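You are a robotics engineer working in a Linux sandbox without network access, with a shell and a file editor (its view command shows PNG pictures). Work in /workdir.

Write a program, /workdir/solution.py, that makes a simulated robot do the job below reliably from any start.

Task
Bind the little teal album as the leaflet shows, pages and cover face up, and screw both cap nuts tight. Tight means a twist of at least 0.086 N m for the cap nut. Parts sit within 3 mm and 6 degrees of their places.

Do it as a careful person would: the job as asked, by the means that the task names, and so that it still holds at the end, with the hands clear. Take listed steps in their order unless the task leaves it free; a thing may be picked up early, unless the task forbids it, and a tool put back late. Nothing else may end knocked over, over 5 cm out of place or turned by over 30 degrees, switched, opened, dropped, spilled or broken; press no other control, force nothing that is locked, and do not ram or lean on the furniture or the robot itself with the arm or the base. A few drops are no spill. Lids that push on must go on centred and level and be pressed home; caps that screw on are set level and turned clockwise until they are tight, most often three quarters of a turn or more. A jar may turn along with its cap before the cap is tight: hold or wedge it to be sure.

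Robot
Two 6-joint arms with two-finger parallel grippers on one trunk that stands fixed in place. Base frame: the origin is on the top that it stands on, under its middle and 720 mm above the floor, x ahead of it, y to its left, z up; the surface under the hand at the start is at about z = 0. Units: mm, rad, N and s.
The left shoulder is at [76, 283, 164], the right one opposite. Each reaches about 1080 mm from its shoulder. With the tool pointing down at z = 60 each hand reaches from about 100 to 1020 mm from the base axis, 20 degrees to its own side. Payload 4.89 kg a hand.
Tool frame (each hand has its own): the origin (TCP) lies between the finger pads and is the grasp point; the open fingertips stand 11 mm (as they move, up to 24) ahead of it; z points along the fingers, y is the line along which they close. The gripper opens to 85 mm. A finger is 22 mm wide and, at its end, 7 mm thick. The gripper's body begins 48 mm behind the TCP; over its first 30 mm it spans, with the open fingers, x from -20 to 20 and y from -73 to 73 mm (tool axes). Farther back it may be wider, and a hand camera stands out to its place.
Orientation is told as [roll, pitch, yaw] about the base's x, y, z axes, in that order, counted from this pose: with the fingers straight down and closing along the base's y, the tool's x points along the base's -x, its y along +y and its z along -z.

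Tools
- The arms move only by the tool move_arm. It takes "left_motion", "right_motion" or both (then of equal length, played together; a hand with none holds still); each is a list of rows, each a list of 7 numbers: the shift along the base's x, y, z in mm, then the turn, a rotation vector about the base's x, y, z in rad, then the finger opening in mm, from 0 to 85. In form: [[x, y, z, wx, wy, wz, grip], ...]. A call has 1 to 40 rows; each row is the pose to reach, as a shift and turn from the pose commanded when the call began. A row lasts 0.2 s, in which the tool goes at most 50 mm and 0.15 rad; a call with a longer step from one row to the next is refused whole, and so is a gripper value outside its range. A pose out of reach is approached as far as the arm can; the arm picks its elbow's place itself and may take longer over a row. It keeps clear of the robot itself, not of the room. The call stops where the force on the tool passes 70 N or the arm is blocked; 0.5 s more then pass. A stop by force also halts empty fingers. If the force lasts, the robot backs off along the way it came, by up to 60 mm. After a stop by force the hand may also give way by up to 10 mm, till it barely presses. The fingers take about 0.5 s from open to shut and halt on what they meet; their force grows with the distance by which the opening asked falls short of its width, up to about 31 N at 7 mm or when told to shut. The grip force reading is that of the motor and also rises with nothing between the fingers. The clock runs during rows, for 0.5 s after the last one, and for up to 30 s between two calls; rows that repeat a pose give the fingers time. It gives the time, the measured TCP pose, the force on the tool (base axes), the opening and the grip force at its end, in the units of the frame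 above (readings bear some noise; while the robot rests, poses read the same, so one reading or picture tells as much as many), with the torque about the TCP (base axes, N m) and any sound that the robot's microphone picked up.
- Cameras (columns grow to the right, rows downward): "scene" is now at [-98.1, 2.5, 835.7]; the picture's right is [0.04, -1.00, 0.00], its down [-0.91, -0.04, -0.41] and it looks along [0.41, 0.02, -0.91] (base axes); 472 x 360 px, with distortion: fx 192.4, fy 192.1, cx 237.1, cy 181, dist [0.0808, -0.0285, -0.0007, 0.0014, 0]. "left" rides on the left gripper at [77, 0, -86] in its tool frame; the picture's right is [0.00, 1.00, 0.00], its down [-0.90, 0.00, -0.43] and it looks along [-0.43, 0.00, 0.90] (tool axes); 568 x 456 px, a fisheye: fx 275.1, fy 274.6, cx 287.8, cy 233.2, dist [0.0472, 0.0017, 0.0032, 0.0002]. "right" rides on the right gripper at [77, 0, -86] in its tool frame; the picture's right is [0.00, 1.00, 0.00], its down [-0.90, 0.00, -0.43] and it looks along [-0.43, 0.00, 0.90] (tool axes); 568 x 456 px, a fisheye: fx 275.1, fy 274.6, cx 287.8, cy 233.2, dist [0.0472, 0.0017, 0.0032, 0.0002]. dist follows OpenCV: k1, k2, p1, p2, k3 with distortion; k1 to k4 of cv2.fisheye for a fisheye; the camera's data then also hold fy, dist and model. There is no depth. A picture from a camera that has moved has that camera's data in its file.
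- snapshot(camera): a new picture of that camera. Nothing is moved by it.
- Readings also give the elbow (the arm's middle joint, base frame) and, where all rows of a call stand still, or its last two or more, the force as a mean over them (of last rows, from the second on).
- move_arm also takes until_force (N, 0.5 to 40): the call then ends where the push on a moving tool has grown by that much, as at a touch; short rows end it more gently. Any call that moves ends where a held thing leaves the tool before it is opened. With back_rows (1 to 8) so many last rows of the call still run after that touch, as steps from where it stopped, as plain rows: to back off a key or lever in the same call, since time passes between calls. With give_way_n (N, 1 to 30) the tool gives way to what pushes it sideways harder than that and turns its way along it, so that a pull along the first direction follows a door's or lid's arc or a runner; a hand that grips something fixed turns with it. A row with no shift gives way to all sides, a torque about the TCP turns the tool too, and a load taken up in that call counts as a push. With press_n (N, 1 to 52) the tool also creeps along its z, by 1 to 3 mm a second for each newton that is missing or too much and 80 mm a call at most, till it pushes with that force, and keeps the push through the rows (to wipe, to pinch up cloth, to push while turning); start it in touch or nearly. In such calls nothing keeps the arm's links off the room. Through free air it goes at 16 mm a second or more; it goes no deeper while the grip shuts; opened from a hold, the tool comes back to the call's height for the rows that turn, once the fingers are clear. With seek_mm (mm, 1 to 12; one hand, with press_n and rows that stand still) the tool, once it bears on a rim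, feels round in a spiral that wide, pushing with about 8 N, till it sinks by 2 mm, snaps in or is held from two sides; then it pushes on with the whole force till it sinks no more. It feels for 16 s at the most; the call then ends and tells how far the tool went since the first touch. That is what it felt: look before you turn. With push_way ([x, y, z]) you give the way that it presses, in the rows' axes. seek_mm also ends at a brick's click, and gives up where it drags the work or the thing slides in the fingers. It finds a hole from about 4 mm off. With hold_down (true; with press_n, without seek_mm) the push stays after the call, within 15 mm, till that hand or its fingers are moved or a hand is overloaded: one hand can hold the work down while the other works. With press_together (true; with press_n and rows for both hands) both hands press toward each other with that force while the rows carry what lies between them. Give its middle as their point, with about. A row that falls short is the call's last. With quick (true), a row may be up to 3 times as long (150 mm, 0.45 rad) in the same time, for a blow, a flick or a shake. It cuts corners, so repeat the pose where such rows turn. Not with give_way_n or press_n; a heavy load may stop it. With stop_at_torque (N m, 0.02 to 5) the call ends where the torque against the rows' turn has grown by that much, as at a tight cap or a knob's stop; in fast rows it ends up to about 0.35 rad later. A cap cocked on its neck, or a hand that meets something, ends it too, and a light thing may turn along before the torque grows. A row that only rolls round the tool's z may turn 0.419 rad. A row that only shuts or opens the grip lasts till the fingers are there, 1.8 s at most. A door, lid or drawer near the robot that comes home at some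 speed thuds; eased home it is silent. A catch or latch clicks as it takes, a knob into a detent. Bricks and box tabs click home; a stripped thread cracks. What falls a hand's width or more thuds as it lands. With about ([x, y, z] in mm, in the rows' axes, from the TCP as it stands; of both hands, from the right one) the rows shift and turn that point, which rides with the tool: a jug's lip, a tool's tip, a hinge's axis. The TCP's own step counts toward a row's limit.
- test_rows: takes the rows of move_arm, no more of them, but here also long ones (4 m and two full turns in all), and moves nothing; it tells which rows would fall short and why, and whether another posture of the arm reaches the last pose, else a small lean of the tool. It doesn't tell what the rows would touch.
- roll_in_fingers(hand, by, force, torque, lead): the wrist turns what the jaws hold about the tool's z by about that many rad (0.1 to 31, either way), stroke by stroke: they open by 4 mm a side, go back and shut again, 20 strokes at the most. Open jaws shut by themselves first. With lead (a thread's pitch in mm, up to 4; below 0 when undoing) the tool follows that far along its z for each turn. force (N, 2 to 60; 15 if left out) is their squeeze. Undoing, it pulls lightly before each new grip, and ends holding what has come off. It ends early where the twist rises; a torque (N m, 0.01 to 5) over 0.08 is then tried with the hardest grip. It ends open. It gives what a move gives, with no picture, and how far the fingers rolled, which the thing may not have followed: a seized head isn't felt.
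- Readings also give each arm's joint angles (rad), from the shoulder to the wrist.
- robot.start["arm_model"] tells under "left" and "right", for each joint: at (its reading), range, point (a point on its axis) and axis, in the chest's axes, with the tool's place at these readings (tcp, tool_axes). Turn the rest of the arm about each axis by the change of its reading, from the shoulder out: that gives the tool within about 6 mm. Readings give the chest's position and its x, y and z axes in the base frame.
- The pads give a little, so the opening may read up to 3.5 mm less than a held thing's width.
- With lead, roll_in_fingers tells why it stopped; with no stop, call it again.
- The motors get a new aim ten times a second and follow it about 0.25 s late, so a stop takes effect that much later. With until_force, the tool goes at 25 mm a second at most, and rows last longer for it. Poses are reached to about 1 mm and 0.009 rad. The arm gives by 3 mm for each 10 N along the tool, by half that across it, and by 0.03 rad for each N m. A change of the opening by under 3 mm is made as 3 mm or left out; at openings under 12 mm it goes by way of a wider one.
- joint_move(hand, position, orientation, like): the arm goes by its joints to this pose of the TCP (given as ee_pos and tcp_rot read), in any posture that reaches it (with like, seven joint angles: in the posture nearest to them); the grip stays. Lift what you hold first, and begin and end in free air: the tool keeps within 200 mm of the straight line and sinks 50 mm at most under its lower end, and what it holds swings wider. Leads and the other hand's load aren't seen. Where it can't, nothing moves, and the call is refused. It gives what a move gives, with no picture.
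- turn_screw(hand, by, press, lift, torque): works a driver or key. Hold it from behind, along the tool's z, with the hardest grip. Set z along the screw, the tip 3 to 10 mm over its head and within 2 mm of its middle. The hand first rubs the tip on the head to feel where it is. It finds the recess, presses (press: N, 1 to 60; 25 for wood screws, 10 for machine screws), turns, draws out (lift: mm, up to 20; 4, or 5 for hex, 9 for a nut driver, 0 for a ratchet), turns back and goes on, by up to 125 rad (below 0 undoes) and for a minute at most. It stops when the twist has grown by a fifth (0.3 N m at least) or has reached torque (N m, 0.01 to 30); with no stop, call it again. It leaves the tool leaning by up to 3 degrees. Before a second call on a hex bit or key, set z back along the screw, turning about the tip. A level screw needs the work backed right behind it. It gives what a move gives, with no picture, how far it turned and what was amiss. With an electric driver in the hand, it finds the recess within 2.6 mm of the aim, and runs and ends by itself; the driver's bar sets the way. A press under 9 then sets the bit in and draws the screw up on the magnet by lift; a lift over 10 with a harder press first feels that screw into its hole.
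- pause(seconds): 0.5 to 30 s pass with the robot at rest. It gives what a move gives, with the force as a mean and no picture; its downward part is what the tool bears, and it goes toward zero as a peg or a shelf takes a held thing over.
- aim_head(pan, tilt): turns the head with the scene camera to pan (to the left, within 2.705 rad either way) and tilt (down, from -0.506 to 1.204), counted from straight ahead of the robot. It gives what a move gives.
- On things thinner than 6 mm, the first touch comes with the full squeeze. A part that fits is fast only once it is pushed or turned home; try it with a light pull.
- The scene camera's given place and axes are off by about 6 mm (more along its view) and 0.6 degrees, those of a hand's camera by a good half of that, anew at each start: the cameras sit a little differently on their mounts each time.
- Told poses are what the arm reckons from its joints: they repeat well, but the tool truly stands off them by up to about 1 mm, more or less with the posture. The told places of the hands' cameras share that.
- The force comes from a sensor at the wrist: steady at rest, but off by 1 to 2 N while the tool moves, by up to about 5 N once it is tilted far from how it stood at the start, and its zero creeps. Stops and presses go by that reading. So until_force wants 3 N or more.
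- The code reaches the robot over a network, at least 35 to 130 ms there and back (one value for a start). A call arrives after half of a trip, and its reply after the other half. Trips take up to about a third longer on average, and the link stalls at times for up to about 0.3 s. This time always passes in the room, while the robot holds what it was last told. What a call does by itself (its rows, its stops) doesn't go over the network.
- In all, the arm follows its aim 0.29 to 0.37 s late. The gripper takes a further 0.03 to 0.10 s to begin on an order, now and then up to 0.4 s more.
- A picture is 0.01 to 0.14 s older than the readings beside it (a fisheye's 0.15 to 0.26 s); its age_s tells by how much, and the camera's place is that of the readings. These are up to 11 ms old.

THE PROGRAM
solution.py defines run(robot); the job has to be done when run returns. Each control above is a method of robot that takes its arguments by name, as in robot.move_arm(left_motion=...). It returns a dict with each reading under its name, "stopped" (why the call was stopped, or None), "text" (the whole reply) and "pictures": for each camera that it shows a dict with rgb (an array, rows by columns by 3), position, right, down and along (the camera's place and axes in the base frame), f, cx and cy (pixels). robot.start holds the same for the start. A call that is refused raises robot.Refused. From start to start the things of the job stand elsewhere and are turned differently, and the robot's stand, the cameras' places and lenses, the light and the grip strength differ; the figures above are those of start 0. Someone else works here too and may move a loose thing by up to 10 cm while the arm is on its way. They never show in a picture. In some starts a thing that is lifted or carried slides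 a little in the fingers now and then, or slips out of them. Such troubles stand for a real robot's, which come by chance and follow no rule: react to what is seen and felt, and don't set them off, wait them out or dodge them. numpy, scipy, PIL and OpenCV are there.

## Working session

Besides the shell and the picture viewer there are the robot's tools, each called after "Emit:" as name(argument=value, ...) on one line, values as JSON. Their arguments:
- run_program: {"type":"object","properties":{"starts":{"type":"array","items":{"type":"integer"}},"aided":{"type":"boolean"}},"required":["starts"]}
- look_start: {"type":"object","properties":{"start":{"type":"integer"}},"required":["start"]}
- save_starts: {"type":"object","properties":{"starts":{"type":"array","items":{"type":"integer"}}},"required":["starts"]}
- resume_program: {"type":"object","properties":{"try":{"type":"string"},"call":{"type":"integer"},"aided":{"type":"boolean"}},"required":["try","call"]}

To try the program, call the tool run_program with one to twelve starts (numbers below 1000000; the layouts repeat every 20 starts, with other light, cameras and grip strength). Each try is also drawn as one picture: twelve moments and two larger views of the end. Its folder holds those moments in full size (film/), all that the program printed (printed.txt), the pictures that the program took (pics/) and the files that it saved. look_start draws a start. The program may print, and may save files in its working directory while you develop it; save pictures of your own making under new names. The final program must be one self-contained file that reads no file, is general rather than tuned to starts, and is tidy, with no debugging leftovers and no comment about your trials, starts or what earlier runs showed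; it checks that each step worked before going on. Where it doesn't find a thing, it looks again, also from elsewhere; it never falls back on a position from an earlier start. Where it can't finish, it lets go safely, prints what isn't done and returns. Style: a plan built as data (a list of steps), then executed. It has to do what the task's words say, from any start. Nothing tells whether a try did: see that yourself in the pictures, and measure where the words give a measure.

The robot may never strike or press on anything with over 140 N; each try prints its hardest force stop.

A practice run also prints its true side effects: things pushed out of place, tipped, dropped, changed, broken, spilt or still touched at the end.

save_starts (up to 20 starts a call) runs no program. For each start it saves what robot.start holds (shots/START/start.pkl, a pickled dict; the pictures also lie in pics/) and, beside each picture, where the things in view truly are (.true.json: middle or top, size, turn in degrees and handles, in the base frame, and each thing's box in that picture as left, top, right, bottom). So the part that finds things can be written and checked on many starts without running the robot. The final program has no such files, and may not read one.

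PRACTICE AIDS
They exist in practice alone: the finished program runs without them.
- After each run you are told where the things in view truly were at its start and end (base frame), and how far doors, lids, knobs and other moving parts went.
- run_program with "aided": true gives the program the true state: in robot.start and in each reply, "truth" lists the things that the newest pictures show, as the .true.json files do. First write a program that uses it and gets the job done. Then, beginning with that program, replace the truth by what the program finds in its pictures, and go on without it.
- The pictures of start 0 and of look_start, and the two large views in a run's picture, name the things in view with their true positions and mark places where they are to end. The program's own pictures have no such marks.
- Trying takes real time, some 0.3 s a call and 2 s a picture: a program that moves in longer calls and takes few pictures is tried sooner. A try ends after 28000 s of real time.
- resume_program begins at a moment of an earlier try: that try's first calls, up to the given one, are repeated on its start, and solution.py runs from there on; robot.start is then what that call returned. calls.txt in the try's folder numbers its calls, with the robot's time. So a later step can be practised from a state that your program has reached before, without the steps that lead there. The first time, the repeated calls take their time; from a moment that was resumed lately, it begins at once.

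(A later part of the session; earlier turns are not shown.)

```bash
cd /workdir; cat src/60_job.py
```

```text
# ---------------------------------------------------------------- the job

HIGH = 330.0
# Rounds of places (x, y to the hand's own side, z, yaw) from which to look over the table.
LOOKOUTS = [
    [(335, 390, 225, 0.0), (335, 220, 225, 0.0), (335, 50, 225, 0.0)],
    [(320, 470, 190, 1.2), (300, 300, 190, 2.2), (280, 140, 190, 2.2), (260, 0, 190, 0.6)],
    [(380, 560, 300, 0.0), (370, 330, 300, -0.8), (350, 110, 300, -0.8)],
]
SQUEEZE = 5.0
NUT_GRIP = 15.2    # the TCP over a held nut's top
TIGHT = 0.086      # N m
# The torques asked in successive rolls: the later ones are for pads that slip before they reach the first.
TORQUES = [1.6 * TIGHT] * 5 + [1.45 * TIGHT, 1.3 * TIGHT, 1.2 * TIGHT]
TRIES = 12


def held_squarely(nut):
    """Whether a nut sits upright in the middle of the pads; its pose is in the tool frame."""
    return tilt_of(nut.pose) < 0.05 and abs(nut.middle[0]) < 2.5 and abs(nut.middle[2] - NUT_GRIP) < 2.5


class Job:
    def __init__(self, robot, wanted):
        self.robot, self.wanted = robot, wanted
        self.hands = [Hand(robot, "left"), Hand(robot, "right")]
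        self.bench = self.busy = None

    # ------------------------------------------------------------ moving about

    def use(self, hand):
        """Only one hand at a time is over the board; the other waits at its own side."""
        if self.busy not in (None, hand):
            self.park(self.busy)
        self.busy = hand
        return hand

    def hand_for(self, spot):
        if self.busy and abs(spot[1]) < 60:
            return self.busy
        return self.hands[0 if spot[1] > 0 else 1]

    def park(self, hand):
        rest = tool_pose((400, 400 * hand.side, HIGH), 0)
        if self.bench and hand.aim[2, 3] < 200:
            self.travel(hand, rest)
        else:
            hand.move(at_height(hand.aim, HIGH), rest)
        self.busy = None

    def route(self, hand, goal, *onward):
        """A way to the goal, and on from there, that the arm can follow; None if there is none."""
        return next((way for way in self.bench.routes(hand, goal) if hand.can_follow([*way, *onward])), None)

    def travel(self, hand, goal, *onward, grip=None):
        way = self.route(hand, goal, *onward)
        if way is None:
            raise Mishap(f"the {hand.name} hand finds no clear way")
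        hand.move(*way, grip=grip, step=30.0 if hand.load else 45.0)

    def look_at(self, hand, spot, yaw, height=85.0):
        """A view of the spot from the nearest place over it that the hand can take."""
        shifts = sorted(grid(np.arange(-125, 126, 25), np.arange(-125, 126, 25), [height]), key=np.linalg.norm)
        for shift, turned in itertools.product(shifts, (0, np.pi)):
            pose = tool_pose(spot + shift, yaw + turned)
            way = self.bench.allows(hand, pose, 85.0, 4.0) and self.route(hand, pose)
            if way:
                hand.move(*way, grip=85.0, step=45.0)
                return hand.look()
        raise Mishap(f"the {hand.name} hand cannot get over a part")

    def look_round(self, hand, lookouts):
        self.use(hand)
        views = []
        for x, y, z, yaw in lookouts:
            pose = tool_pose((x, y * hand.side, z), yaw * hand.side)
            if self.bench is None:
                hand.move(at_height(pose, max(z, hand.aim[2, 3])), pose)
            elif self.bench.allows(hand, pose, 85.0, 4.0):
                self.travel(hand, pose, grip=85.0)
            views.append(hand.look())
        return views

    # ------------------------------------------------------------ the survey

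    def survey(self):
        """Find the album, calibrate both cameras on it, then find all the rest."""
        for hand in self.hands:
            self.park(hand)
            hand.outlook = hand.look()
        views = []
        for lookouts in LOOKOUTS:
            for hand in self.hands:
                views += self.look_round(hand, lookouts)
                hand.eye.learn_grey([view for view in views if view.eye is hand.eye])
            covers = [cover for cover in find(BACK, views) if cover.score > 0.65]
            if covers:
                break
        else:
            raise Mishap("the back cover is not to be seen")
        guess = level((*covers[0].middle[:2], BOARD.thickness + BACK.thickness), heading_of(covers[0].pose))
        for hand in self.hands[::-1]:
            self.calibrate(self.use(hand), guess, [view for view in views if view.eye is hand.eye])
        board = fit_outline(BOARD, self.busy.jig @ frame((0, -JIG_Y, -BACK.thickness)), views, freedom=LYING).pose
        leaflet = find_leaflet(board, views)
        note("board", desc(board), "leaflet", leaflet is not None and desc(leaflet))  #DEV
        if leaflet is None:
            raise Mishap("the leaflet is not to be seen")
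        self.bench = Bench(board, leaflet, self.wanted)
        self.bench.refresh(views)

    def calibrate(self, hand, guess, far_views):
        """Measure the back cover and the camera's true mounting together, from both ends and by touch."""
        views, heading = [], heading_of(guess)
        for height, turned, ahead in ((130, np.pi, 40), (52, np.pi, 10), (130, 0, 40), (52, 0, 10)):
            pose = tool_pose(guess[:3, 3] + UP * height, heading + turned) @ frame((-ahead, 0, 0))
            hand.move(at_height(pose, max(pose[2, 3], hand.aim[2, 3])), pose, grip=85.0)
            views.append(hand.look())
        hand.reconcile()
        fit = fit_outline(BACK, guess, views, (20, 14, 9, 6, 4), (10, 10, 1, FIXED, FIXED, 0.1), eye=hand.eye)
        if fit.support < 0.55:
            raise Mishap(f"the {hand.name} camera does not make out the back cover")
        over = tool_pose(placed(fit.pose, (0, -8, tip_reach(14))), heading)
        hand.move(shifted(over, UP * 30), shifted(over, UP * 6), grip=14.0)
        touched = hand.feel(shifted(over, UP * -5))
        top = hand.pose[2, 3] - tip_reach(hand.opening)
        hand.move(shifted(over, UP * 50))
        if not touched or abs(top - fit.pose[2, 3]) > 3:
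            raise Mishap("the back cover is not felt where it is seen")
        fit = fit_outline(BACK, at_height(fit.pose, top), views + far_views, (4, 3, 2, 2), LYING, eye=hand.eye)
        hand.jig = fit_outline(BACK, fit.pose, views, (2, 2), LYING).pose
        note("jig", hand.name, desc(hand.jig), round(fit.support, 2), hand.eye.error[:3, 3])  #DEV

    def board_motion(self, hands):
        """How the board has moved, as these waiting hands see it; also gives their new views."""
        before = fit_outline(BOARD, self.bench.board, [hand.outlook for hand in hands], freedom=LYING)
        views = [hand.look() for hand in hands]
        after = fit_outline(BOARD, before.pose, views, (80, 60, 40, 25, 14, 8, 5, 3, 2), ADRIFT)
        note("board watch", [hand.name for hand in hands], desc(inverse(before.pose) @ after.pose), round(before.support, 2), round(after.support, 2), after.sides[:4])  #DEV
        return (after.pose @ inverse(before.pose) if after.support > 0.6 * before.support else None), views

    def board_stays(self):
        """Whether the board lies where it did; if not, it is measured anew from both ends."""
        busy, jig = self.busy, self.bench.jig
        motion, _ = self.board_motion([hand for hand in self.hands if hand is not busy])
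        if motion is not None and np.linalg.norm((motion @ jig - jig)[:3, 3]) < 1.5:
            return True
        self.withdraw()
        self.busy = busy
        motion, views = self.board_motion(self.hands)
        if motion is None:
            raise Mishap("the board is not clearly seen")
        self.bench.follow(motion)
        for hand, view in zip(self.hands, views):
            hand.jig, hand.outlook = motion @ hand.jig, view
        return False

    def carry_to_album(self, hand, place):
        """Bring the held part to this pose in the back cover's frame, wherever that is by then."""
        self.travel(hand, hand.jig @ place @ inverse(hand.load.pose))
        if not self.board_stays():
            self.travel(hand, hand.jig @ place @ inverse(hand.load.pose))
        self.check_load(hand)

    # ------------------------------------------------------------ picking up and laying down

    def locate(self, kind):
        """The loose part of that kind to deal with first; looks round if any is missing."""
        bench = self.bench
        for lookouts in LOOKOUTS:
            for hand in sorted(self.hands, key=lambda hand: hand is not self.busy):
                if len(bench.lying(kind)) < bench.wanted[kind]:
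                    bench.refresh(self.look_round(hand, lookouts))
        if not bench.lying(kind):
            raise Mishap(f"no {kind.name} is to be seen")
        for part in bench.on_album():
            if part.kind is kind:
                return part
            self.lay_down(self.take(part))

        def trouble(part):
            grasp = best_grasp(bench, self.hand_for(part.middle), part)
            return 5 * len(bench.lying_on(part)) + (grasp.cost if grasp else 20) + part.failures
        return min(bench.lying(kind), key=trouble)

    def inspect(self, hand, part):
        """Measure the part from close by: narrow parts from the side too."""
        grasp = best_grasp(self.bench, hand, part)
        yaw = yaw_and_lean(grasp.tool)[0] if grasp else heading_of(part.pose)
        views, side = [], np.copysign(np.pi / 2, -part.pose[:3, 2] @ turn(UP * yaw)[:, 1])
        for turned in (side, 0) if part.kind.width < 30 else (0,):
            views.append(self.look_at(hand, part.middle, yaw + turned))
            self.bench.refresh(views[-1:])
            if part not in self.bench.loose:
                raise Mishap(f"the {part.kind.name} is no longer where it was")
        now = self.bench.settled(measured(part.kind, part.pose, views, (6, 4, 3, 2, 2)), views)
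        note("inspect", part.kind.name, desc(now.pose), round(now.score, 2))  #DEV
        if now.score < PLAUSIBLE:
            self.bench.loose.remove(part)
            raise Mishap(f"the {part.kind.name} is not clearly seen")
        part.pose = now.pose
        return views

    def take(self, part, aside=()):
        """Pick the part up, first setting aside what is in the way. Gives the hand."""
        bench = self.bench
        hand = self.use(self.hand_for(part.middle))
        views = self.inspect(hand, part)
        grasp = self.choose_grasp(hand, part)
        others = [other for other in bench.loose if other is not part and other not in aside]
        in_the_way = [other for other in bench.lying_on(part) if other in others]
        if not grasp:
            in_the_way += [other for other in others
                           if other.box().distance(part.middle) < 100 and best_grasp(bench, hand, part, [other])
                           and not best_grasp(bench, hand, part)]
        if in_the_way:
            note("in the way", in_the_way[0].kind.name)  #DEV
            self.lay_down(self.take(in_the_way[0], (*aside, part)), away_from=part)
            return self.take(part, (*aside, in_the_way[0]))
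        if not grasp or part.failures % 4 == 3:
            part.failures += 4 - part.failures % 4
            if not bench.on_posts(part):
                self.draw_clear(hand, part)
            raise Mishap(f"there was no room to grasp the {part.kind.name}")
        note("grasp", desc(grasp.tool), "open", grasp.opening, "grounded", grasp.grounded, "cost", round(grasp.cost, 2))  #DEV
        self.travel(hand, *grasp.approach(), grip=grasp.opening)
        hand.move(advanced(grasp.tool, -28))
        view = hand.look()
        now = measured(part.kind, part.pose, [view], (5, 3, 2))
        note("last look", desc(now.pose), round(now.score, 2))  #DEV
        if now.score < PLAUSIBLE or apart(now, part) > 4:
            bench.refresh([view])
            raise Mishap(f"the {part.kind.name} has moved")
        pose = bench.settled(measured(part.kind, part.pose, views + [view], (3, 2)), views + [view]).pose
        grasp.tool, part.pose = pose @ inverse(part.pose) @ grasp.tool, pose
        part.failures += 1
        self.grip(hand, part, grasp)
        return hand

    def choose_grasp(self, hand, part):
        """The best grasp that the arm can reach; after failures, another one."""
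        options = itertools.islice(grasps(self.bench, hand, part), 120)
        reachable = (grasp for grasp in options if self.route(hand, *grasp.approach()))
        return [None, *itertools.islice(reachable, 1 + 3 * (part.failures % 4))][-1]

    def draw_clear(self, hand, part):
        """Press the shut fingers on a part that cannot be grasped, and draw it to a better place."""
        for tool, shift in itertools.islice(drags(self.bench, hand, part), 120):
            way = [shifted(tool, offset) for offset in (UP * 12, -2 * UP, shift, shift + UP * 30)]
            if self.route(hand, *way):
                note("drag", part.kind.name, desc(tool), "by", shift)  #DEV
                self.travel(hand, *way, grip=0.0)
                hand.feel(shifted(tool, UP * -5))
                hand.wipe(shift)
                hand.move(shifted(hand.aim, UP * 30), step=8.0)
                part.pose = shifted(part.pose, shift)
                return

    def grip(self, hand, part, grasp):
        """Lower the fingers round the part, shut them, lift, and see how it sits in them."""
        kind = part.kind
        swing = tip_reach(kind.width) - tip_reach(grasp.opening)
        touched = hand.feel(advanced(grasp.tool, -4), step=2.5) \
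            or hand.feel(advanced(grasp.tool, swing + 2.5 if grasp.grounded else 0), step=0.8)
        short = placed(inverse(hand.pose), grasp.tool[:3, 3])[2]
        if touched and short > 2.0:
            raise Mishap(f"the fingers met something above the {kind.name}")
        if touched and swing > 0.8:
            hand.move(advanced(hand.aim, 0.4 - swing))
        hand.set_grip(0.0 if on_edge(part) else kind.width - SQUEEZE)
        held = inverse(hand.pose) @ (level(part.middle, yaw_and_lean(hand.pose)[0]) if kind is NUT else part.pose)
        hand.load = Part(kind, shifted(held, (0, -held[1, 3], 0)))
        note("gripped", "opening", hand.opening, "force", hand.reading("finger_force"), hand.reading("force"), "short", round(short, 2))  #DEV
        if not hand.holding or hand.opening > kind.width + 2:
            hand.load = None
            raise Mishap(f"the fingers did not take hold of the {kind.name}")
        self.bench.loose.remove(part)
        hand.load.failures = part.failures
        hand.move(shifted(hand.aim, UP * 30), step=6.0)
        self.check_load(hand)

    def check_load(self, hand):
        """Measure the held part in the fingers. Gives its pose in the base frame."""
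        load = hand.load
        if not hand.holding:
            raise Mishap(f"the {load.kind.name} slipped out of the fingers")
        view = hand.look()
        best = in_fingers(Part(load.kind, view.tool @ load.pose), view)
        load.score = best.score
        note("in hand", desc(inverse(view.tool @ frame(axes=FINGERS_DOWN)) @ best.pose), round(best.score, 2), "was", desc(frame(axes=FINGERS_DOWN) @ load.pose), "opening", hand.opening)  #DEV
        if best.score > PLAUSIBLE:
            load.pose = inverse(view.tool) @ best.pose
        return view.tool @ load.pose

    def lay_down(self, hand, away_from=None):
        """Lay the held part flat on a free place of the board."""
        bench, load = self.bench, hand.load
        roll = np.arctan2(-load.pose[1, 2], -load.pose[2, 2]) if load.kind is SPACER else 0.0
        upright = hand.opening < 8 or abs(roll) > 0.6
        held = frame(load.pose[:3, 3], turn((0.6, 0, 0)) @ FINGERS_DOWN) if upright else load.pose
        for place in bench.free_places(hand, load.kind, hand.aim):
            tool = place @ inverse(held)
            tool = shifted(tool, UP * (bench.board[2, 3] - hand.hull(tool)[:, 2].min()))
            if bench.allows(hand, tool, spare=4.0) and (away_from is None or away_from.box().distance(place[:3, 3]) > 50) \
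                    and self.route(hand, shifted(tool, UP * 30), tool):
                break
        else:
            raise Mishap(f"there is no free place for the {load.kind.name}")
        note("lay down", load.kind.name, desc(place), "on edge", upright)  #DEV
        self.travel(hand, shifted(tool, UP * 30), tool)
        if not hand.feel(shifted(tool, UP * 6), force=4.0, step=3.0):
            hand.feel(shifted(tool, UP * -3))
        if upright:
            hand.move(shifted(hand.aim, UP * 5))
        self.let_go(hand, 14.0)
        bench.loose.append(Part(load.kind, place, failures=max(0, load.failures - 1)))

    def let_go(self, hand, spare):
        hand.set_grip(hand.load.kind.width + spare)
        hand.load = None
        hand.move(advanced(hand.aim, -22), step=8.0)

    def tidy_hand(self):
        """After a mishap: free the hand, and look for anything that it has lost."""
        hand, bench = self.busy, self.bench
        if bench is None or hand is None:
            return
        spot, yaw = at_height(hand.aim, PLAN_HEIGHT)[:3, 3], yaw_and_lean(hand.aim)[0]
        if not hand.holding and hand.hull(hand.aim)[:, 2].min() < CLEAR_HEIGHT - 5:
            hand.set_grip(min(85.0, hand.opening + 6))
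            hand.move(advanced(hand.aim, -25), step=8.0)
        self.board_stays()
        if hand.holding:
            self.lay_down(hand)
        elif hand.load:
            kind, hand.load = hand.load.kind, None
            if np.linalg.norm(spot - bench.jig[:3, 3]) < 110:
                found = [self.nut_on_post(hand, x) for x in bench.free_posts()] if kind is NUT \
                    else [self.leaf_on_posts(hand, kind)]
                bench.loose += filter(None, found)
            bench.refresh([self.look_at(hand, spot, yaw, 150)])

    # ------------------------------------------------------------ threading the leaves

    def seat(self, hand, kind):
        """Where the next leaf belongs."""
        return hand.jig @ frame((0, POST_Y - kind.hole_y, self.bench.height + kind.thickness))

    def thread(self, kind):
        """Put the next leaf over both posts."""
        part = self.locate(kind)
        if self.bench.on_posts(part) and part.failures != 1:
            hand = self.use(self.hand_for(part.middle))
            self.bench.loose.remove(part)
        else:
            hand = self.take(part)
            load = hand.load
            if load.score < PLAUSIBLE or overhang(kind, load.pose) > MOST_OVERHANG or tilt_of(load.pose) > 0.6 \
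                    or hand.opening < kind.width - 5:
                raise Mishap(f"the {kind.name} sits askew in the fingers")
            self.lower_onto_posts(hand)
            self.let_go(hand, 8.0)
        self.press_home(hand, kind)

    def lower_onto_posts(self, hand):
        load = hand.load
        seats = [self.seat(hand, load.kind) @ frame(axes=turn(UP * angle))
                 for angle in ((0, np.pi) if load.kind is SPACER else (0,))]
        seat = min(seats, key=lambda seat: abs(hand.wrist_angle(seat @ inverse(load.pose))[0]))
        tips = hand.jig[2, 3] + POST_HEIGHT
        over = at_height(inverse(hand.jig) @ seat, POST_HEIGHT + load.kind.thickness + 2.5)
        self.carry_to_album(hand, shifted(over, UP * (DROOP + 12)))
        for dx, dy in ((0, 0), (0, 0), (0.7, 0), (-0.7, 0), (0, 0.7), (0, -0.7)):
            self.line_up(hand, hand.jig @ over @ frame((dx, dy, 0)))
            if overhang(load.kind, load.pose) > MOST_OVERHANG + 1:
                raise Mishap(f"the {load.kind.name} has slid in the fingers")
            floor = hand.jig[2, 3] + self.bench.crest + 0.8
            hand.feel(shifted(hand.aim, UP * (floor - hand.hull(hand.pose)[:, 2].min())))
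            part = Part(load.kind, self.check_load(hand))
            note("lowered", desc(part.pose), "holes", placed(inverse(hand.jig), part.holes()).ravel())  #DEV
            if load.score > PLAUSIBLE and part.holes()[:, 2].max() - load.kind.thickness < tips - 2.5:
                return
            hand.move(shifted(hand.aim, UP * (tips + 8 - part.box().corners()[:, 2].min())), step=6.0)
        raise Mishap(f"the {load.kind.name} does not go over the posts")

    def line_up(self, hand, goal):
        """Bring the held part to this pose, as the camera sees it."""
        load, nudge = hand.load, np.zeros(3)
        for _ in range(5):
            tool = shifted(goal @ inverse(load.pose), nudge)
            hand.move(shifted(tool, UP * 4), tool, step=4.0)
            before, part = load.pose, Part(load.kind, self.check_load(hand))
            if load.score < PLAUSIBLE:
                raise Mishap(f"the {load.kind.name} is not clearly seen in the fingers")
            wanted = Part(load.kind, goal)
            misses = (wanted.middle - part.middle)[None] if load.kind is NUT else wanted.holes() - part.holes()
            note("line up", misses.ravel(), "nudge", nudge)  #DEV
            if np.linalg.norm(misses[:, :2], axis=1).max() < 0.5 and np.abs(misses[:, 2]).max() < 1.5:
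                return
            if np.linalg.norm(before[:3, 3] - load.pose[:3, 3]) < 0.8:
                nudge += 0.6 * np.clip(misses.mean(0), -1, 1) * (1, 1, 0)

    def leaf_on_posts(self, hand, kind):
        """The next leaf as it lies or hangs on the posts; None if it is not there."""
        seat = self.seat(hand, kind)
        view = self.look_at(hand, seat[:3, 3], 0.0, 55)
        part = measured(kind, seat, [view], (3, 2, 2), THREADED)
        for rise, pitch in ((5, 0), (4, 0.06), (4, -0.06), (10, 0), (8, 0.12), (8, -0.12), (15, 0)):
            if part.score < 0.7:
                hanging = measured(kind, seat @ frame((0, 0, rise), turn((0, pitch, 0))), [view], (6, 4, 3, 2), THREADED)
                part = hanging if hanging.score > part.score + 0.1 else part
        note("on posts?", desc(part.pose), round(part.score, 2), "rise", placed(inverse(seat), part.holes())[:, 2])  #DEV
        return part if part.score > SURE and self.bench.on_posts(part) and part.middle[2] > seat[2, 3] - 2 else None

    def press_home(self, hand, kind):
        """See that the leaf lies down on the stack; while it hangs on the posts, press and rub it."""
        seat = self.seat(hand, kind)
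        for _ in range(4):
            part = self.leaf_on_posts(hand, kind)
            if part is None:
                self.bench.refresh([self.look_at(hand, seat[:3, 3], np.pi / 2, 120)])
                raise Mishap(f"the {kind.name} did not stay on the posts")
            rise = placed(inverse(seat), part.holes())[:, 2]
            if np.abs(rise).max() < 1.3:
                return self.bench.bind(part)
            press = tool_pose(placed(seat, (0, kind.hole_y, tip_reach(0))), heading_of(seat))
            self.travel(hand, shifted(press, UP * (rise.max() + 4)), grip=0.0)
            hand.feel(shifted(press, UP * -3), force=6.0)
            if abs(hand.pose[2, 3] - press[2, 3]) < 1.0:
                return self.bench.bind(Part(kind, seat))
            hand.wipe(*2 * ring(8), *1.2 * ring(8), np.zeros(3))
        part.failures = 1
        self.bench.loose.append(part)
        raise Mishap(f"the {kind.name} does not lie down on the stack")

    # ------------------------------------------------------------ the cap nuts

    def screw(self):
        """Set a cap nut on a free post, unless one stands there already, and turn it tight."""
        bench = self.bench
        nut = next((nut for nut in bench.lying(NUT) if bench.on_posts(nut)), None)
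        if nut:
            hand = self.use(self.busy or self.hand_for(nut.middle))
        else:
            nut = self.locate(NUT)
            hand = self.take(nut)
            if not held_squarely(hand.load) or not bench.stands_level(nut):
                raise Mishap("the cap nut had to be stood level first")
            nut = self.set_on_post(hand, np.array([bench.free_posts()[0], POST_Y, POST_HEIGHT]))
        self.tighten(hand, nut)

    def set_on_post(self, hand, place):
        """Lower the held nut till the post is inside it. Gives the nut as it stands there."""
        tip = placed(hand.jig, place)
        axes = hand.upright_over(tip)[:3, :3] @ hand.load.pose[:3, :3]
        self.carry_to_album(hand, inverse(hand.jig) @ frame(tip + UP * (NUT.thickness + 26), axes))
        post = fit_outline(POST, hand.jig @ frame(place), [hand.look()], (8, 5, 3, 2, 2), LYING)
        note("post", post.pose[:3, 3] - tip, round(post.support, 2))  #DEV
        tip = post.pose[:3, 3] if post.support > 0.6 else placed(hand.jig, place)
        over = frame(tip + UP * (NUT.thickness + 2.0), axes)
        for dx, dy in ((0, 0), (0, 0), (1.2, 0), (-1.2, 0), (0, 1.2), (0, -1.2)):
            self.line_up(hand, shifted(over, (dx, dy, 0)))
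            if not held_squarely(hand.load):
                raise Mishap("the cap nut has slid in the fingers")
            # The thread's catching may be felt before the nut is right down, so feel twice.
            lowest = shifted(hand.aim, UP * -9)
            touched = all(hand.feel(lowest, force=4.0, step=0.7) for _ in range(2))
            nut = Part(NUT, self.check_load(hand))
            foot = min(nut.middle[2], hand.pose[2, 3] - NUT_GRIP) - NUT.thickness
            note("nut bottom over tip", nut.middle[2] - NUT.thickness - tip[2], foot - tip[2], (nut.middle - over[:3, 3])[:2])  #DEV
            if touched and foot < tip[2] - 1.7:
                self.bench.loose.append(nut)
                return nut
            hand.move(shifted(hand.aim, UP * 4), step=4.0)
        raise Mishap("the cap nut does not go over the post")

    def nut_on_post(self, hand, post_x):
        """The nut that stands or sits on that post; None if there is none."""
        tip = placed(hand.jig, (post_x, POST_Y, POST_HEIGHT))
        views = [self.look_at(hand, tip, yaw, 50) for yaw in (np.pi / 2, 0.0)]
        tops = (hand.jig[2, 3] + self.bench.height + NUT.thickness, tip[2] + NUT.thickness - 3.5)
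        nut = max((measured(NUT, frame((*tip[:2], top)), views) for top in tops), key=lambda nut: nut.score)
        note("nut", desc(nut.pose), round(nut.score, 2), "over its seat", round(nut.middle[2] - tops[0], 2))  #DEV
        return nut if nut.score > PLAUSIBLE and self.bench.on_posts(nut) else None

    def tighten(self, hand, nut):
        """Turn the nut down the post till it has twice withstood the torque; then see that it is down."""
        post_x = np.copysign(HOLE_X, placed(inverse(hand.jig), nut.middle)[0])
        post = hand.jig @ frame((post_x, POST_Y, self.bench.height))
        seated, withstood = post[2, 3] + NUT.thickness, 0
        if hand.load and abs(hand.load.middle[0]) > 1.2:
            hand.set_grip(NUT.width + 8)
            hand.load = None
        for torque in TORQUES:
            if not hand.load:
                tool = hand.upright_over(at_height(post, nut.middle[2] + NUT_GRIP)[:3, 3])
                if np.linalg.norm((hand.aim - tool)[:3, 3]) > 8:
                    self.travel(hand, shifted(tool, UP * 20), grip=NUT.width + 8)
                hand.settle(tool)
            angle, borne = hand.roll(6.0 if withstood else 14.0, torque)
            nut.pose = at_height(nut.pose, max(seated, nut.middle[2] - THREAD_PITCH * angle / (2 * np.pi)))
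            withstood += borne > 1.15 * TIGHT
            if withstood > 1 and borne > 1.15 * TIGHT:
                break
        hand.move(advanced(hand.aim, -22), step=8.0)
        seen = self.nut_on_post(hand, post_x)
        if seen is None:
            self.bench.loose.remove(nut)
            raise Mishap("the cap nut did not stay on its post")
        nut.pose = seen.pose
        if withstood < 2 or seen.middle[2] > seated + 3.0:
            raise Mishap("the cap nut does not come tight")
        self.bench.loose.remove(nut)
        self.bench.bind(seen)

    def withdraw(self):
        if self.busy:
            self.park(self.busy)

    def persist(self, step, arguments):
        """Carry out a step, beginning it anew after a mishap. Gives None, or the last mishap."""
        for attempt in range(TRIES):
            try:
                if attempt:
                    self.tidy_hand()
                return step(self, *arguments)
            except (Mishap, self.robot.Refused) as mishap:
                note("MISHAP", mishap)  #DEV
                reason = str(mishap)
        return reason


LEAVES = [YELLOW, SPACER, PINK, SPACER, CREAM, FRONT]

PLAN = [
    ("find the album and its parts", Job.survey, ()),
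    *[(f"thread the {kind.name} onto the posts", Job.thread, (kind,)) for kind in LEAVES],
    ("screw the first cap nut tight", Job.screw, ()),
    ("screw the second cap nut tight", Job.screw, ()),
    ("take the hands away", Job.withdraw, ()),
]


def run(robot):
    job = Job(robot, LEAVES + [NUT, NUT])
    for index, (name, step, arguments) in enumerate(PLAN):
        note("=====", name)  #DEV
        reason = job.persist(step, arguments)
        if reason:
            job.persist(Job.tidy_hand, ())
            job.persist(Job.withdraw, ())
            print(f"Stopped: {reason}. Not done:", "; ".join(name for name, _, _ in PLAN[index:-1]))
            return
    print("The album is bound.")
```

```bash
cd /workdir; cat src/40_hand.py; ls runs/038_start60 runs/038_start60/pics | head -130 | tr '\n' ' '; cat dev/hook.py dev/pv.py
```

```text
# ---------------------------------------------------------------- the hands

WRIST_BEHIND, WRIST_OFFSET, WRIST_LINK = 242.0, 134.0, 100.0
WRIST_NEAREST, FOLD_NEAREST = 205.0, 156.0
WRIST_SWEEP = 2.85
HARDEST_GRIP = 60.0


class Hand:
    """One arm with its gripper and camera."""

    def __init__(self, robot, name):
        self.robot, self.name = robot, name
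        self.side = 1 if name == "left" else -1
        self.base = np.array(robot.start["arm_model"][name]["point"][0][:2])
        self.shoulder_height = robot.start["chest position"][2]
        self.reply = robot.start
        self.bias = np.zeros(3)
        self.aim = self.pose
        self.grip = 85.0
        self.eye = Eye(inverse(self.pose) @ told_camera(robot.start["pictures"][name]))
        self.sightings = []
        self.jig = None      # the back cover's pose, as this hand measures it
        self.load = None     # the part in the fingers, with its pose in the tool frame
        self.outlook = None  # the view of the board's end from where this hand waits

    def reading(self, what):
        return self.reply[f"{self.name}_{what}"]

    @property
    def pose(self):
        axes = Rotation.from_euler("xyz", self.reading("tcp_rot")).as_matrix() @ FINGERS_DOWN
        return frame(self.reading("ee_pos") + self.bias, axes)

    @property
    def opening(self):
        return self.reading("opening")

    def wrist_place(self, tool):
        return tool[:2, 3] - WRIST_BEHIND * tool[:2, 2] - self.base

    def wrist_angle(self, tool):
        """How far the last joint stands from the middle of its range, and the arm's pan."""
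        x, y = self.wrist_place(tool)
        pan = np.arctan2(y, x) + self.side * np.arcsin(min(1.0, WRIST_OFFSET / np.hypot(x, y)))
        return wrapped(yaw_and_lean(tool)[0] - pan), pan

    def upright_over(self, spot):
        """The fingers straight down at the spot, with the wrist in the middle of its range."""
        return tool_pose(spot, self.wrist_angle(frame(spot, FINGERS_DOWN))[1])

    def fold(self, tool):
        """The distance from the shoulder to the forearm's end."""
        pan = self.wrist_angle(tool)[1]
        ahead = np.array([np.cos(pan), np.sin(pan), 0])
        end = tool[:3, 3] - WRIST_BEHIND * tool[:3, 2] + WRIST_LINK * unit(np.cross(np.cross(UP, ahead), tool[:3, 2]))
        return np.hypot(ahead[:2] @ (end[:2] - self.base), end[2] - self.shoulder_height)

    def reaches(self, tool, spare=0.0):
        return np.hypot(*self.wrist_place(tool)) > WRIST_NEAREST + spare and self.fold(tool) > FOLD_NEAREST + spare \
            and abs(self.wrist_angle(tool)[0]) < WRIST_SWEEP - 0.03 * spare

    def hull(self, tool, opening=None):
        """Points round the gripper, the camera and the load, with the tool at this pose."""
        points = [finger_points(self.grip if opening is None else opening), BODY_POINTS]
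        return placed(tool, np.vstack(points + ([self.load.box().corners()] if self.load else [])))

    def way(self, start, goal, step, turn_step=0.13):
        """Poses along the straight line, turning the way that the wrist's range allows."""
        yaws = [sum(self.wrist_angle(pose)) for pose in (start, goal)]
        leans = [yaw_and_lean(pose)[1] for pose in (start, goal)]
        angle = np.hypot(yaws[1] - yaws[0], np.linalg.norm(leans[1] - leans[0]))
        shift = goal[:3, 3] - start[:3, 3]
        count = int(np.ceil(max(np.linalg.norm(shift) / step, angle / turn_step, 0.5)))
        return [tool_pose(start[:3, 3] + t * shift, yaws[0] + t * (yaws[1] - yaws[0]),
                          leans[0] + t * (leans[1] - leans[0])) for t in np.arange(1, count + 1) / count]

    def path(self, goals, step):
        poses = [self.aim]
        for goal in goals:
            poses += self.way(poses[-1], goal, step)
        return poses[1:]

    def rows(self, poses):
        rows, turned = [], np.zeros(3)
        for pose in poses:
            vector = turn_between(self.aim, pose)
            turned = min(vector, vector - 2 * np.pi * unit(vector), key=lambda way: np.linalg.norm(way - turned))
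            rows.append([*map(float, pose[:3, 3] - self.aim[:3, 3]), *map(float, turned), float(self.grip)])
        return {f"{self.name}_motion": rows}

    def can_follow(self, goals):
        """Whether the arm can go through these poses without meeting the robot or a joint's end."""
        poses = self.path(goals, 25.0)
        poses = poses[::-int(np.ceil(len(poses) / 40))][::-1]
        return "fall short" not in self.robot.test_rows(**self.rows(poses))["text"]

    def play(self, poses, **options):
        """Run through the poses. Gives the reason for a stop, or None."""
        while poses:
            count = 1
            while count < min(len(poses), 40) and np.linalg.norm(turn_between(self.aim, poses[count])) < 2.7:
                count += 1
            self.reply = self.robot.move_arm(**self.rows(poses[:count]), **options)
            self.aim, poses = poses[count - 1], poses[count:]
            miss = self.pose[:3, 3] - self.aim[:3, 3]
            if self.reply["stopped"] or np.linalg.norm(miss) > 6:
                self.aim = self.pose
                return self.reply["stopped"] or "fell short"
            if not options:
                self.aim = frame(self.aim[:3, 3] + 0.3 * miss,
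                                 turn(0.3 * turn_between(self.aim, self.pose)) @ self.aim[:3, :3])
        return None

    def move(self, *goals, grip=None, step=40.0):
        """Move through free air and come to rest."""
        self.grip = self.grip if grip is None else grip
        poses = self.path(goals, step)
        stopped = self.play(poses + poses[-1:] * 2)
        if stopped:
            raise Mishap(f"the {self.name} hand was stopped: {stopped}")

    def feel(self, goal, force=3.0, step=1.0):
        """Move slowly toward the goal; True if something was touched on the way."""
        stopped = self.play(self.path([goal], step), until_force=force)
        note("feel", stopped and stopped[:70], desc(self.pose), self.reading("force"))  #DEV
        return stopped is not None

    def settle(self, goal, grip=None):
        """Come down to this pose, and again if the arm stops beside it."""
        nudge = np.zeros(3)
        for _ in range(4):
            self.move(shifted(goal, nudge + UP * 3), shifted(goal, nudge), grip=grip, step=4.0)
            miss = (goal - self.pose)[:3, 3] * (1, 1, 0)
            if np.linalg.norm(miss) < 0.45:
                return
            nudge += 0.5 * miss

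    def wipe(self, *shifts):
        """Move sideways through these shifts while pressing down on what is under the fingertips."""
        poses = self.path([shifted(self.aim, shift) for shift in shifts], 5.0)
        stopped = self.play([self.aim] * 4 + poses + poses[-1:] * 2, press_n=5.0, push_way=[0.0, 0.0, -1.0])
        note("wipe", stopped, desc(self.pose), self.reading("force"))  #DEV
        self.aim = self.pose

    def roll(self, angle, torque):
        """Screw on what stands between the fingers. Gives the angle turned and the torque it withstood."""
        self.reply = self.robot.roll_in_fingers(hand=self.name, by=angle, force=HARDEST_GRIP, torque=torque, lead=THREAD_PITCH)
        self.aim, self.grip, self.load = self.pose, self.opening, None
        stopped = self.reply["stopped"] or ""
        note("roll", self.reply["fingers rolled"], self.reply["strokes"], torque, stopped, desc(self.pose), self.reply.get("sounds", ""))  #DEV
        slipped = re.search(r"at about ([\d.]+) N m", stopped)
        if stopped and not slipped and "torque asked for" not in stopped:
            raise Mishap(f"the {self.name} hand could not turn the cap nut: {stopped}")
        return self.reply["fingers rolled"], float(slipped[1]) if slipped else torque if stopped else 0.0

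        self.grip = opening
        self.play([self.aim] * 4)

    @property
    def holding(self):
        return self.load is not None and self.opening > self.grip + 1.2

    def look(self):
        picture = self.robot.snapshot(camera=self.name)["pictures"][self.name]
        self.sightings.append((shifted(self.pose, -self.bias), told_camera(picture)))
        return View(picture, self.eye, self.opening)

    def reconcile(self):
        """Tie the pose readings to the cameras' told places, which are the steadier of the two."""
        system = np.vstack([np.hstack([tool[:3, :3], np.eye(3)]) for tool, _ in self.sightings])
        gaps = np.concatenate([camera[:3, 3] - tool[:3, 3] for tool, camera in self.sightings])
        found = np.linalg.solve(system.T @ system + np.diag([0, 0, 0, 0.1, 0.1, 1.0]), system.T @ gaps)
        axes = Rotation.from_matrix([tool[:3, :3].T @ camera[:3, :3] for tool, camera in self.sightings])
        self.eye.mount = frame(found[:3], axes.mean().as_matrix())
        self.aim, self.bias = shifted(self.aim, found[3:] - self.bias), found[3:]


runs/038_start60: calls.txt film film.png log.txt meta.pkl pics printed.txt solution.py states.pkl  runs/038_start60/pics: 000_left.json 000_left.png 000_right.json 000_right.png 000_scene.json 000_scene.png 002_left.json 002_left.png 005_right.json 005_right.png 007_left.json 007_left.png 009_left.json 009_left.png 012_left.json 012_left.png 016_right.json 016_right.png 018_right.json 018_right.png 020_right.json 020_right.png 023_right.json 023_right.png 025_right.json 025_right.png 029_right.json 029_right.png 031_right.json 031_right.png 039_left.json 039_left.png 042_left.json 042_left.png 046_left.json 046_left.png 048_left.json 048_left.png 059_right.json 059_right.png 064_right.json 064_right.png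 071_right.json 071_right.png 074_left.json 074_left.png 078_right.json 078_right.png 081_right.json 081_right.png 085_right.json 085_right.png 090_right.json 090_right.png 096_right.json 096_right.png 099_left.json 099_left.png 100_right.json 100_right.png 103_right.json 103_right.png 105_right.json 105_right.png 111_right.json 111_right.png 115_right.json 115_right.png 118_right.json 118_right.png 123_right.json 123_right.png 129_right.json 129_right.png 133_left.json 133_left.png 134_right.json 134_right.png 136_right.json 136_right.png 138_right.json 138_right.png 144_right.json 144_right.png 150_left.json 150_left.png 155_left.json 155_left.png 161_left.json 161_left.png 164_right.json 164_right.png 165_left.json 165_left.png 168_left.json 168_left.png 170_left.json 170_left.png 176_left.json 176_left.png 179_left.json 179_left.png 182_left.json 182_left.png 188_left.json 188_left.png 193_left.json 193_left.png 197_right.json 197_right.png 198_left.json 198_left.png 200_left.json 200_left.png 202_left.json 202_left.png 204_left.json 204_left.png 

# ---- development hook
import pickle as _pickle, time as _time, traceback as _tb
_LOG = open('log.txt', 'w'); _META = []; _T = {}
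def note(*a):
    np.set_printoptions(precision=2, suppress=True, linewidth=250)
    print(f'[{len(_META)}]', *a, file=_LOG); _LOG.flush()
def desc(p): return f"{p[:3,3].round(2)} hd {np.degrees(heading_of(p)):.2f} lean {np.degrees(lean_to(p[:3,2] * np.sign(p[2,2])))[:2].round(1)}"
_look = Hand.look
def _hook_look(self):
    v = _look(self)
    _META.append(dict(hand=self.name, opening=v.opening, view=v))
    return v
Hand.look = _hook_look
def _dump(extra=None):
    out = [dict(hand=m['hand'], **{k: (x.astype(np.uint8) if k == 'rgb' else x) for k, x in m['view'].__dict__.items() if k not in ('eye', 'rgb')}) for m in _META]
    eyes = {m['hand']: dict(m['view'].eye.__dict__) for m in _META}
    _pickle.dump(dict(views=out, eyes=eyes, extra=extra), open('meta.pkl', 'wb'))
_KINDS = {k.name: k for k in (BACK, FRONT, YELLOW, PINK, CREAM, SPACER, NUT)}
_JOB = []; _STATES = []
_bench_init = Bench.__init__
def _hook_bench(self, board, leaflet, wanted):
    _bench_init(self, board, leaflet, wanted); self._leaflet_pose = leaflet
Bench.__init__ = _hook_bench
def _pp(p): return p and (p.kind.name, p.pose, p.score, p.failures)
def _up(t): return t and Part(_KINDS[t[0]], *t[1:])
def checkpoint(tag):
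    job = _JOB[0]; b = job.bench
    if b is None: return
    st = dict(tag=tag, time=max(h.reply['time'] for h in job.hands), step=_T.get('step', 0), busy=job.busy and job.busy.name,
              hands=[dict(bias=h.bias, aim=h.aim, grip=h.grip, eye=dict(h.eye.__dict__), jig=h.jig, load=_pp(h.load)) for h in job.hands],
              board=b.board, leaflet=b._leaflet_pose, bound=[_pp(p) for p in b.bound], loose=[_pp(p) for p in b.loose])
    _STATES.append(_pickle.dumps(st)); _pickle.dump(_STATES, open('states.pkl', 'wb'))
    print(f'   <cp {len(_STATES) - 1} t={st["time"]}>', file=_LOG)
_job_init = Job.__init__
RESUME = None
def _hook_job(self, robot, wanted):
    if RESUME and not all(n in robot.start.get('pictures', {}) for n in ('left', 'right')):
        robot.start['pictures'] = {n: dict(position=[0, 0, 0], right=[1, 0, 0], down=[0, 1, 0], along=[0, 0, 1]) for n in ('left', 'right')}
    _job_init(self, robot, wanted); _JOB.append(self)
    if RESUME:
        st = _pickle.loads(RESUME[min(RESUME, key=lambda t: abs(t - robot.start['time']))])
        for h, d in zip(self.hands, st['hands']):
            h.bias, h.aim, h.grip, h.jig, h.load = d['bias'], d['aim'], d['grip'], d['jig'], _up(d['load']); h.eye.__dict__.update(d['eye'])
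            if h.name == st['busy']: self.busy = h
        self.bench = Bench(st['board'], st['leaflet'], wanted)
        for t in st['bound']: self.bench.bind(_up(t))
        self.bench.loose = [_up(t) for t in st['loose']]
        del PLAN[:st['step']]; _T['step'] = st['step'] - 1
        if st['tag'] == 'mishap': self.tidy_hand()
Job.__init__ = _hook_job
_note = note
def note(*a):
    _note(*a)
    if a[0] == '=====':
        _T['step'] = _T.get('step', -1) + 1; checkpoint('step')
    elif a[0] == 'MISHAP': checkpoint('mishap')
_run = run
def run(robot):
    try:
        _run(robot)
    except Exception:
        note(_tb.format_exc()); print(_tb.format_exc()[-600:])
    finally:
        _dump()
"""pv.py run scale cols idx... : montage of the program's pictures by log index (1-based)"""
import sys, glob, cv2, numpy as np
run=sys.argv[1]; sc=float(sys.argv[2]); cols=int(sys.argv[3])
files = sorted((f for f in glob.glob(f'/workdir/runs/{run}/pics/*.png') if not f.split('/')[-1].startswith('000_') and 'scene' not in f), key=lambda f: int(f.split('/')[-1].split('_')[0]))
import pickle, os
if os.path.exists(f'/workdir/runs/{run}/meta.pkl'):
    n=len(pickle.load(open(f'/workdir/runs/{run}/meta.pkl','rb'))['views']); files=files[len(files)-n:]
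crop=None; idx=[]
for a in sys.argv[4:]:
    if ',' in a: crop=[int(x) for x in a.split(',')]
    else: idx.append(int(a))
ims=[]
for i in idx:
    im=cv2.imread(files[i-1])
    if crop: im=im[crop[1]:crop[3],crop[0]:crop[2]]
    im=cv2.resize(im,None,fx=sc,fy=sc,interpolation=cv2.INTER_CUBIC if sc>=1 else cv2.INTER_AREA)
    cv2.putText(im,f'{i} '+files[i-1].split('/')[-1][:-4],(5,15),0,0.5,(0,255,255),1)
    ims.append(im)
H=max(i.shape[0] for i in ims); W=max(i.shape[1] for i in ims)
rows=(len(ims)+cols-1)//cols
M=np.zeros((rows*H,cols*W,3),np.uint8)
for k,i in enumerate(ims):
    M[k//cols*H:k//cols*H+i.shape[0],k%cols*W:k%cols*W+i.shape[1]]=i
cv2.imwrite('/workdir/m.png',M)
```

```bash
cd /workdir; python3 dev/pv.py 038_start60 0.8 3 68 69 71 72 73 75; tail -5 runs/038_start60/log.txt
```

```text
[89] feel stopped in row 8 (left hand): the force on the tool changed by as much [286.86   2.83  55.7 ] hd 179.83 lean [ 0. -0.] [0.8, -0.1, 0.8]
[89] wipe fell short [336.36   2.63  37.5 ] hd 179.83 lean [0.  0.1] [0.3, 0.0, 0.3]
[89] MISHAP there was no room to grasp the cream page
   <cp 17 t=513.3>
[90] board watch ['right'] [-0.31 -0.06 -0.  ] hd 0.00 lean [0. 0.] 0.91 0.98 [1.   0.96  nan 1.  ]
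```

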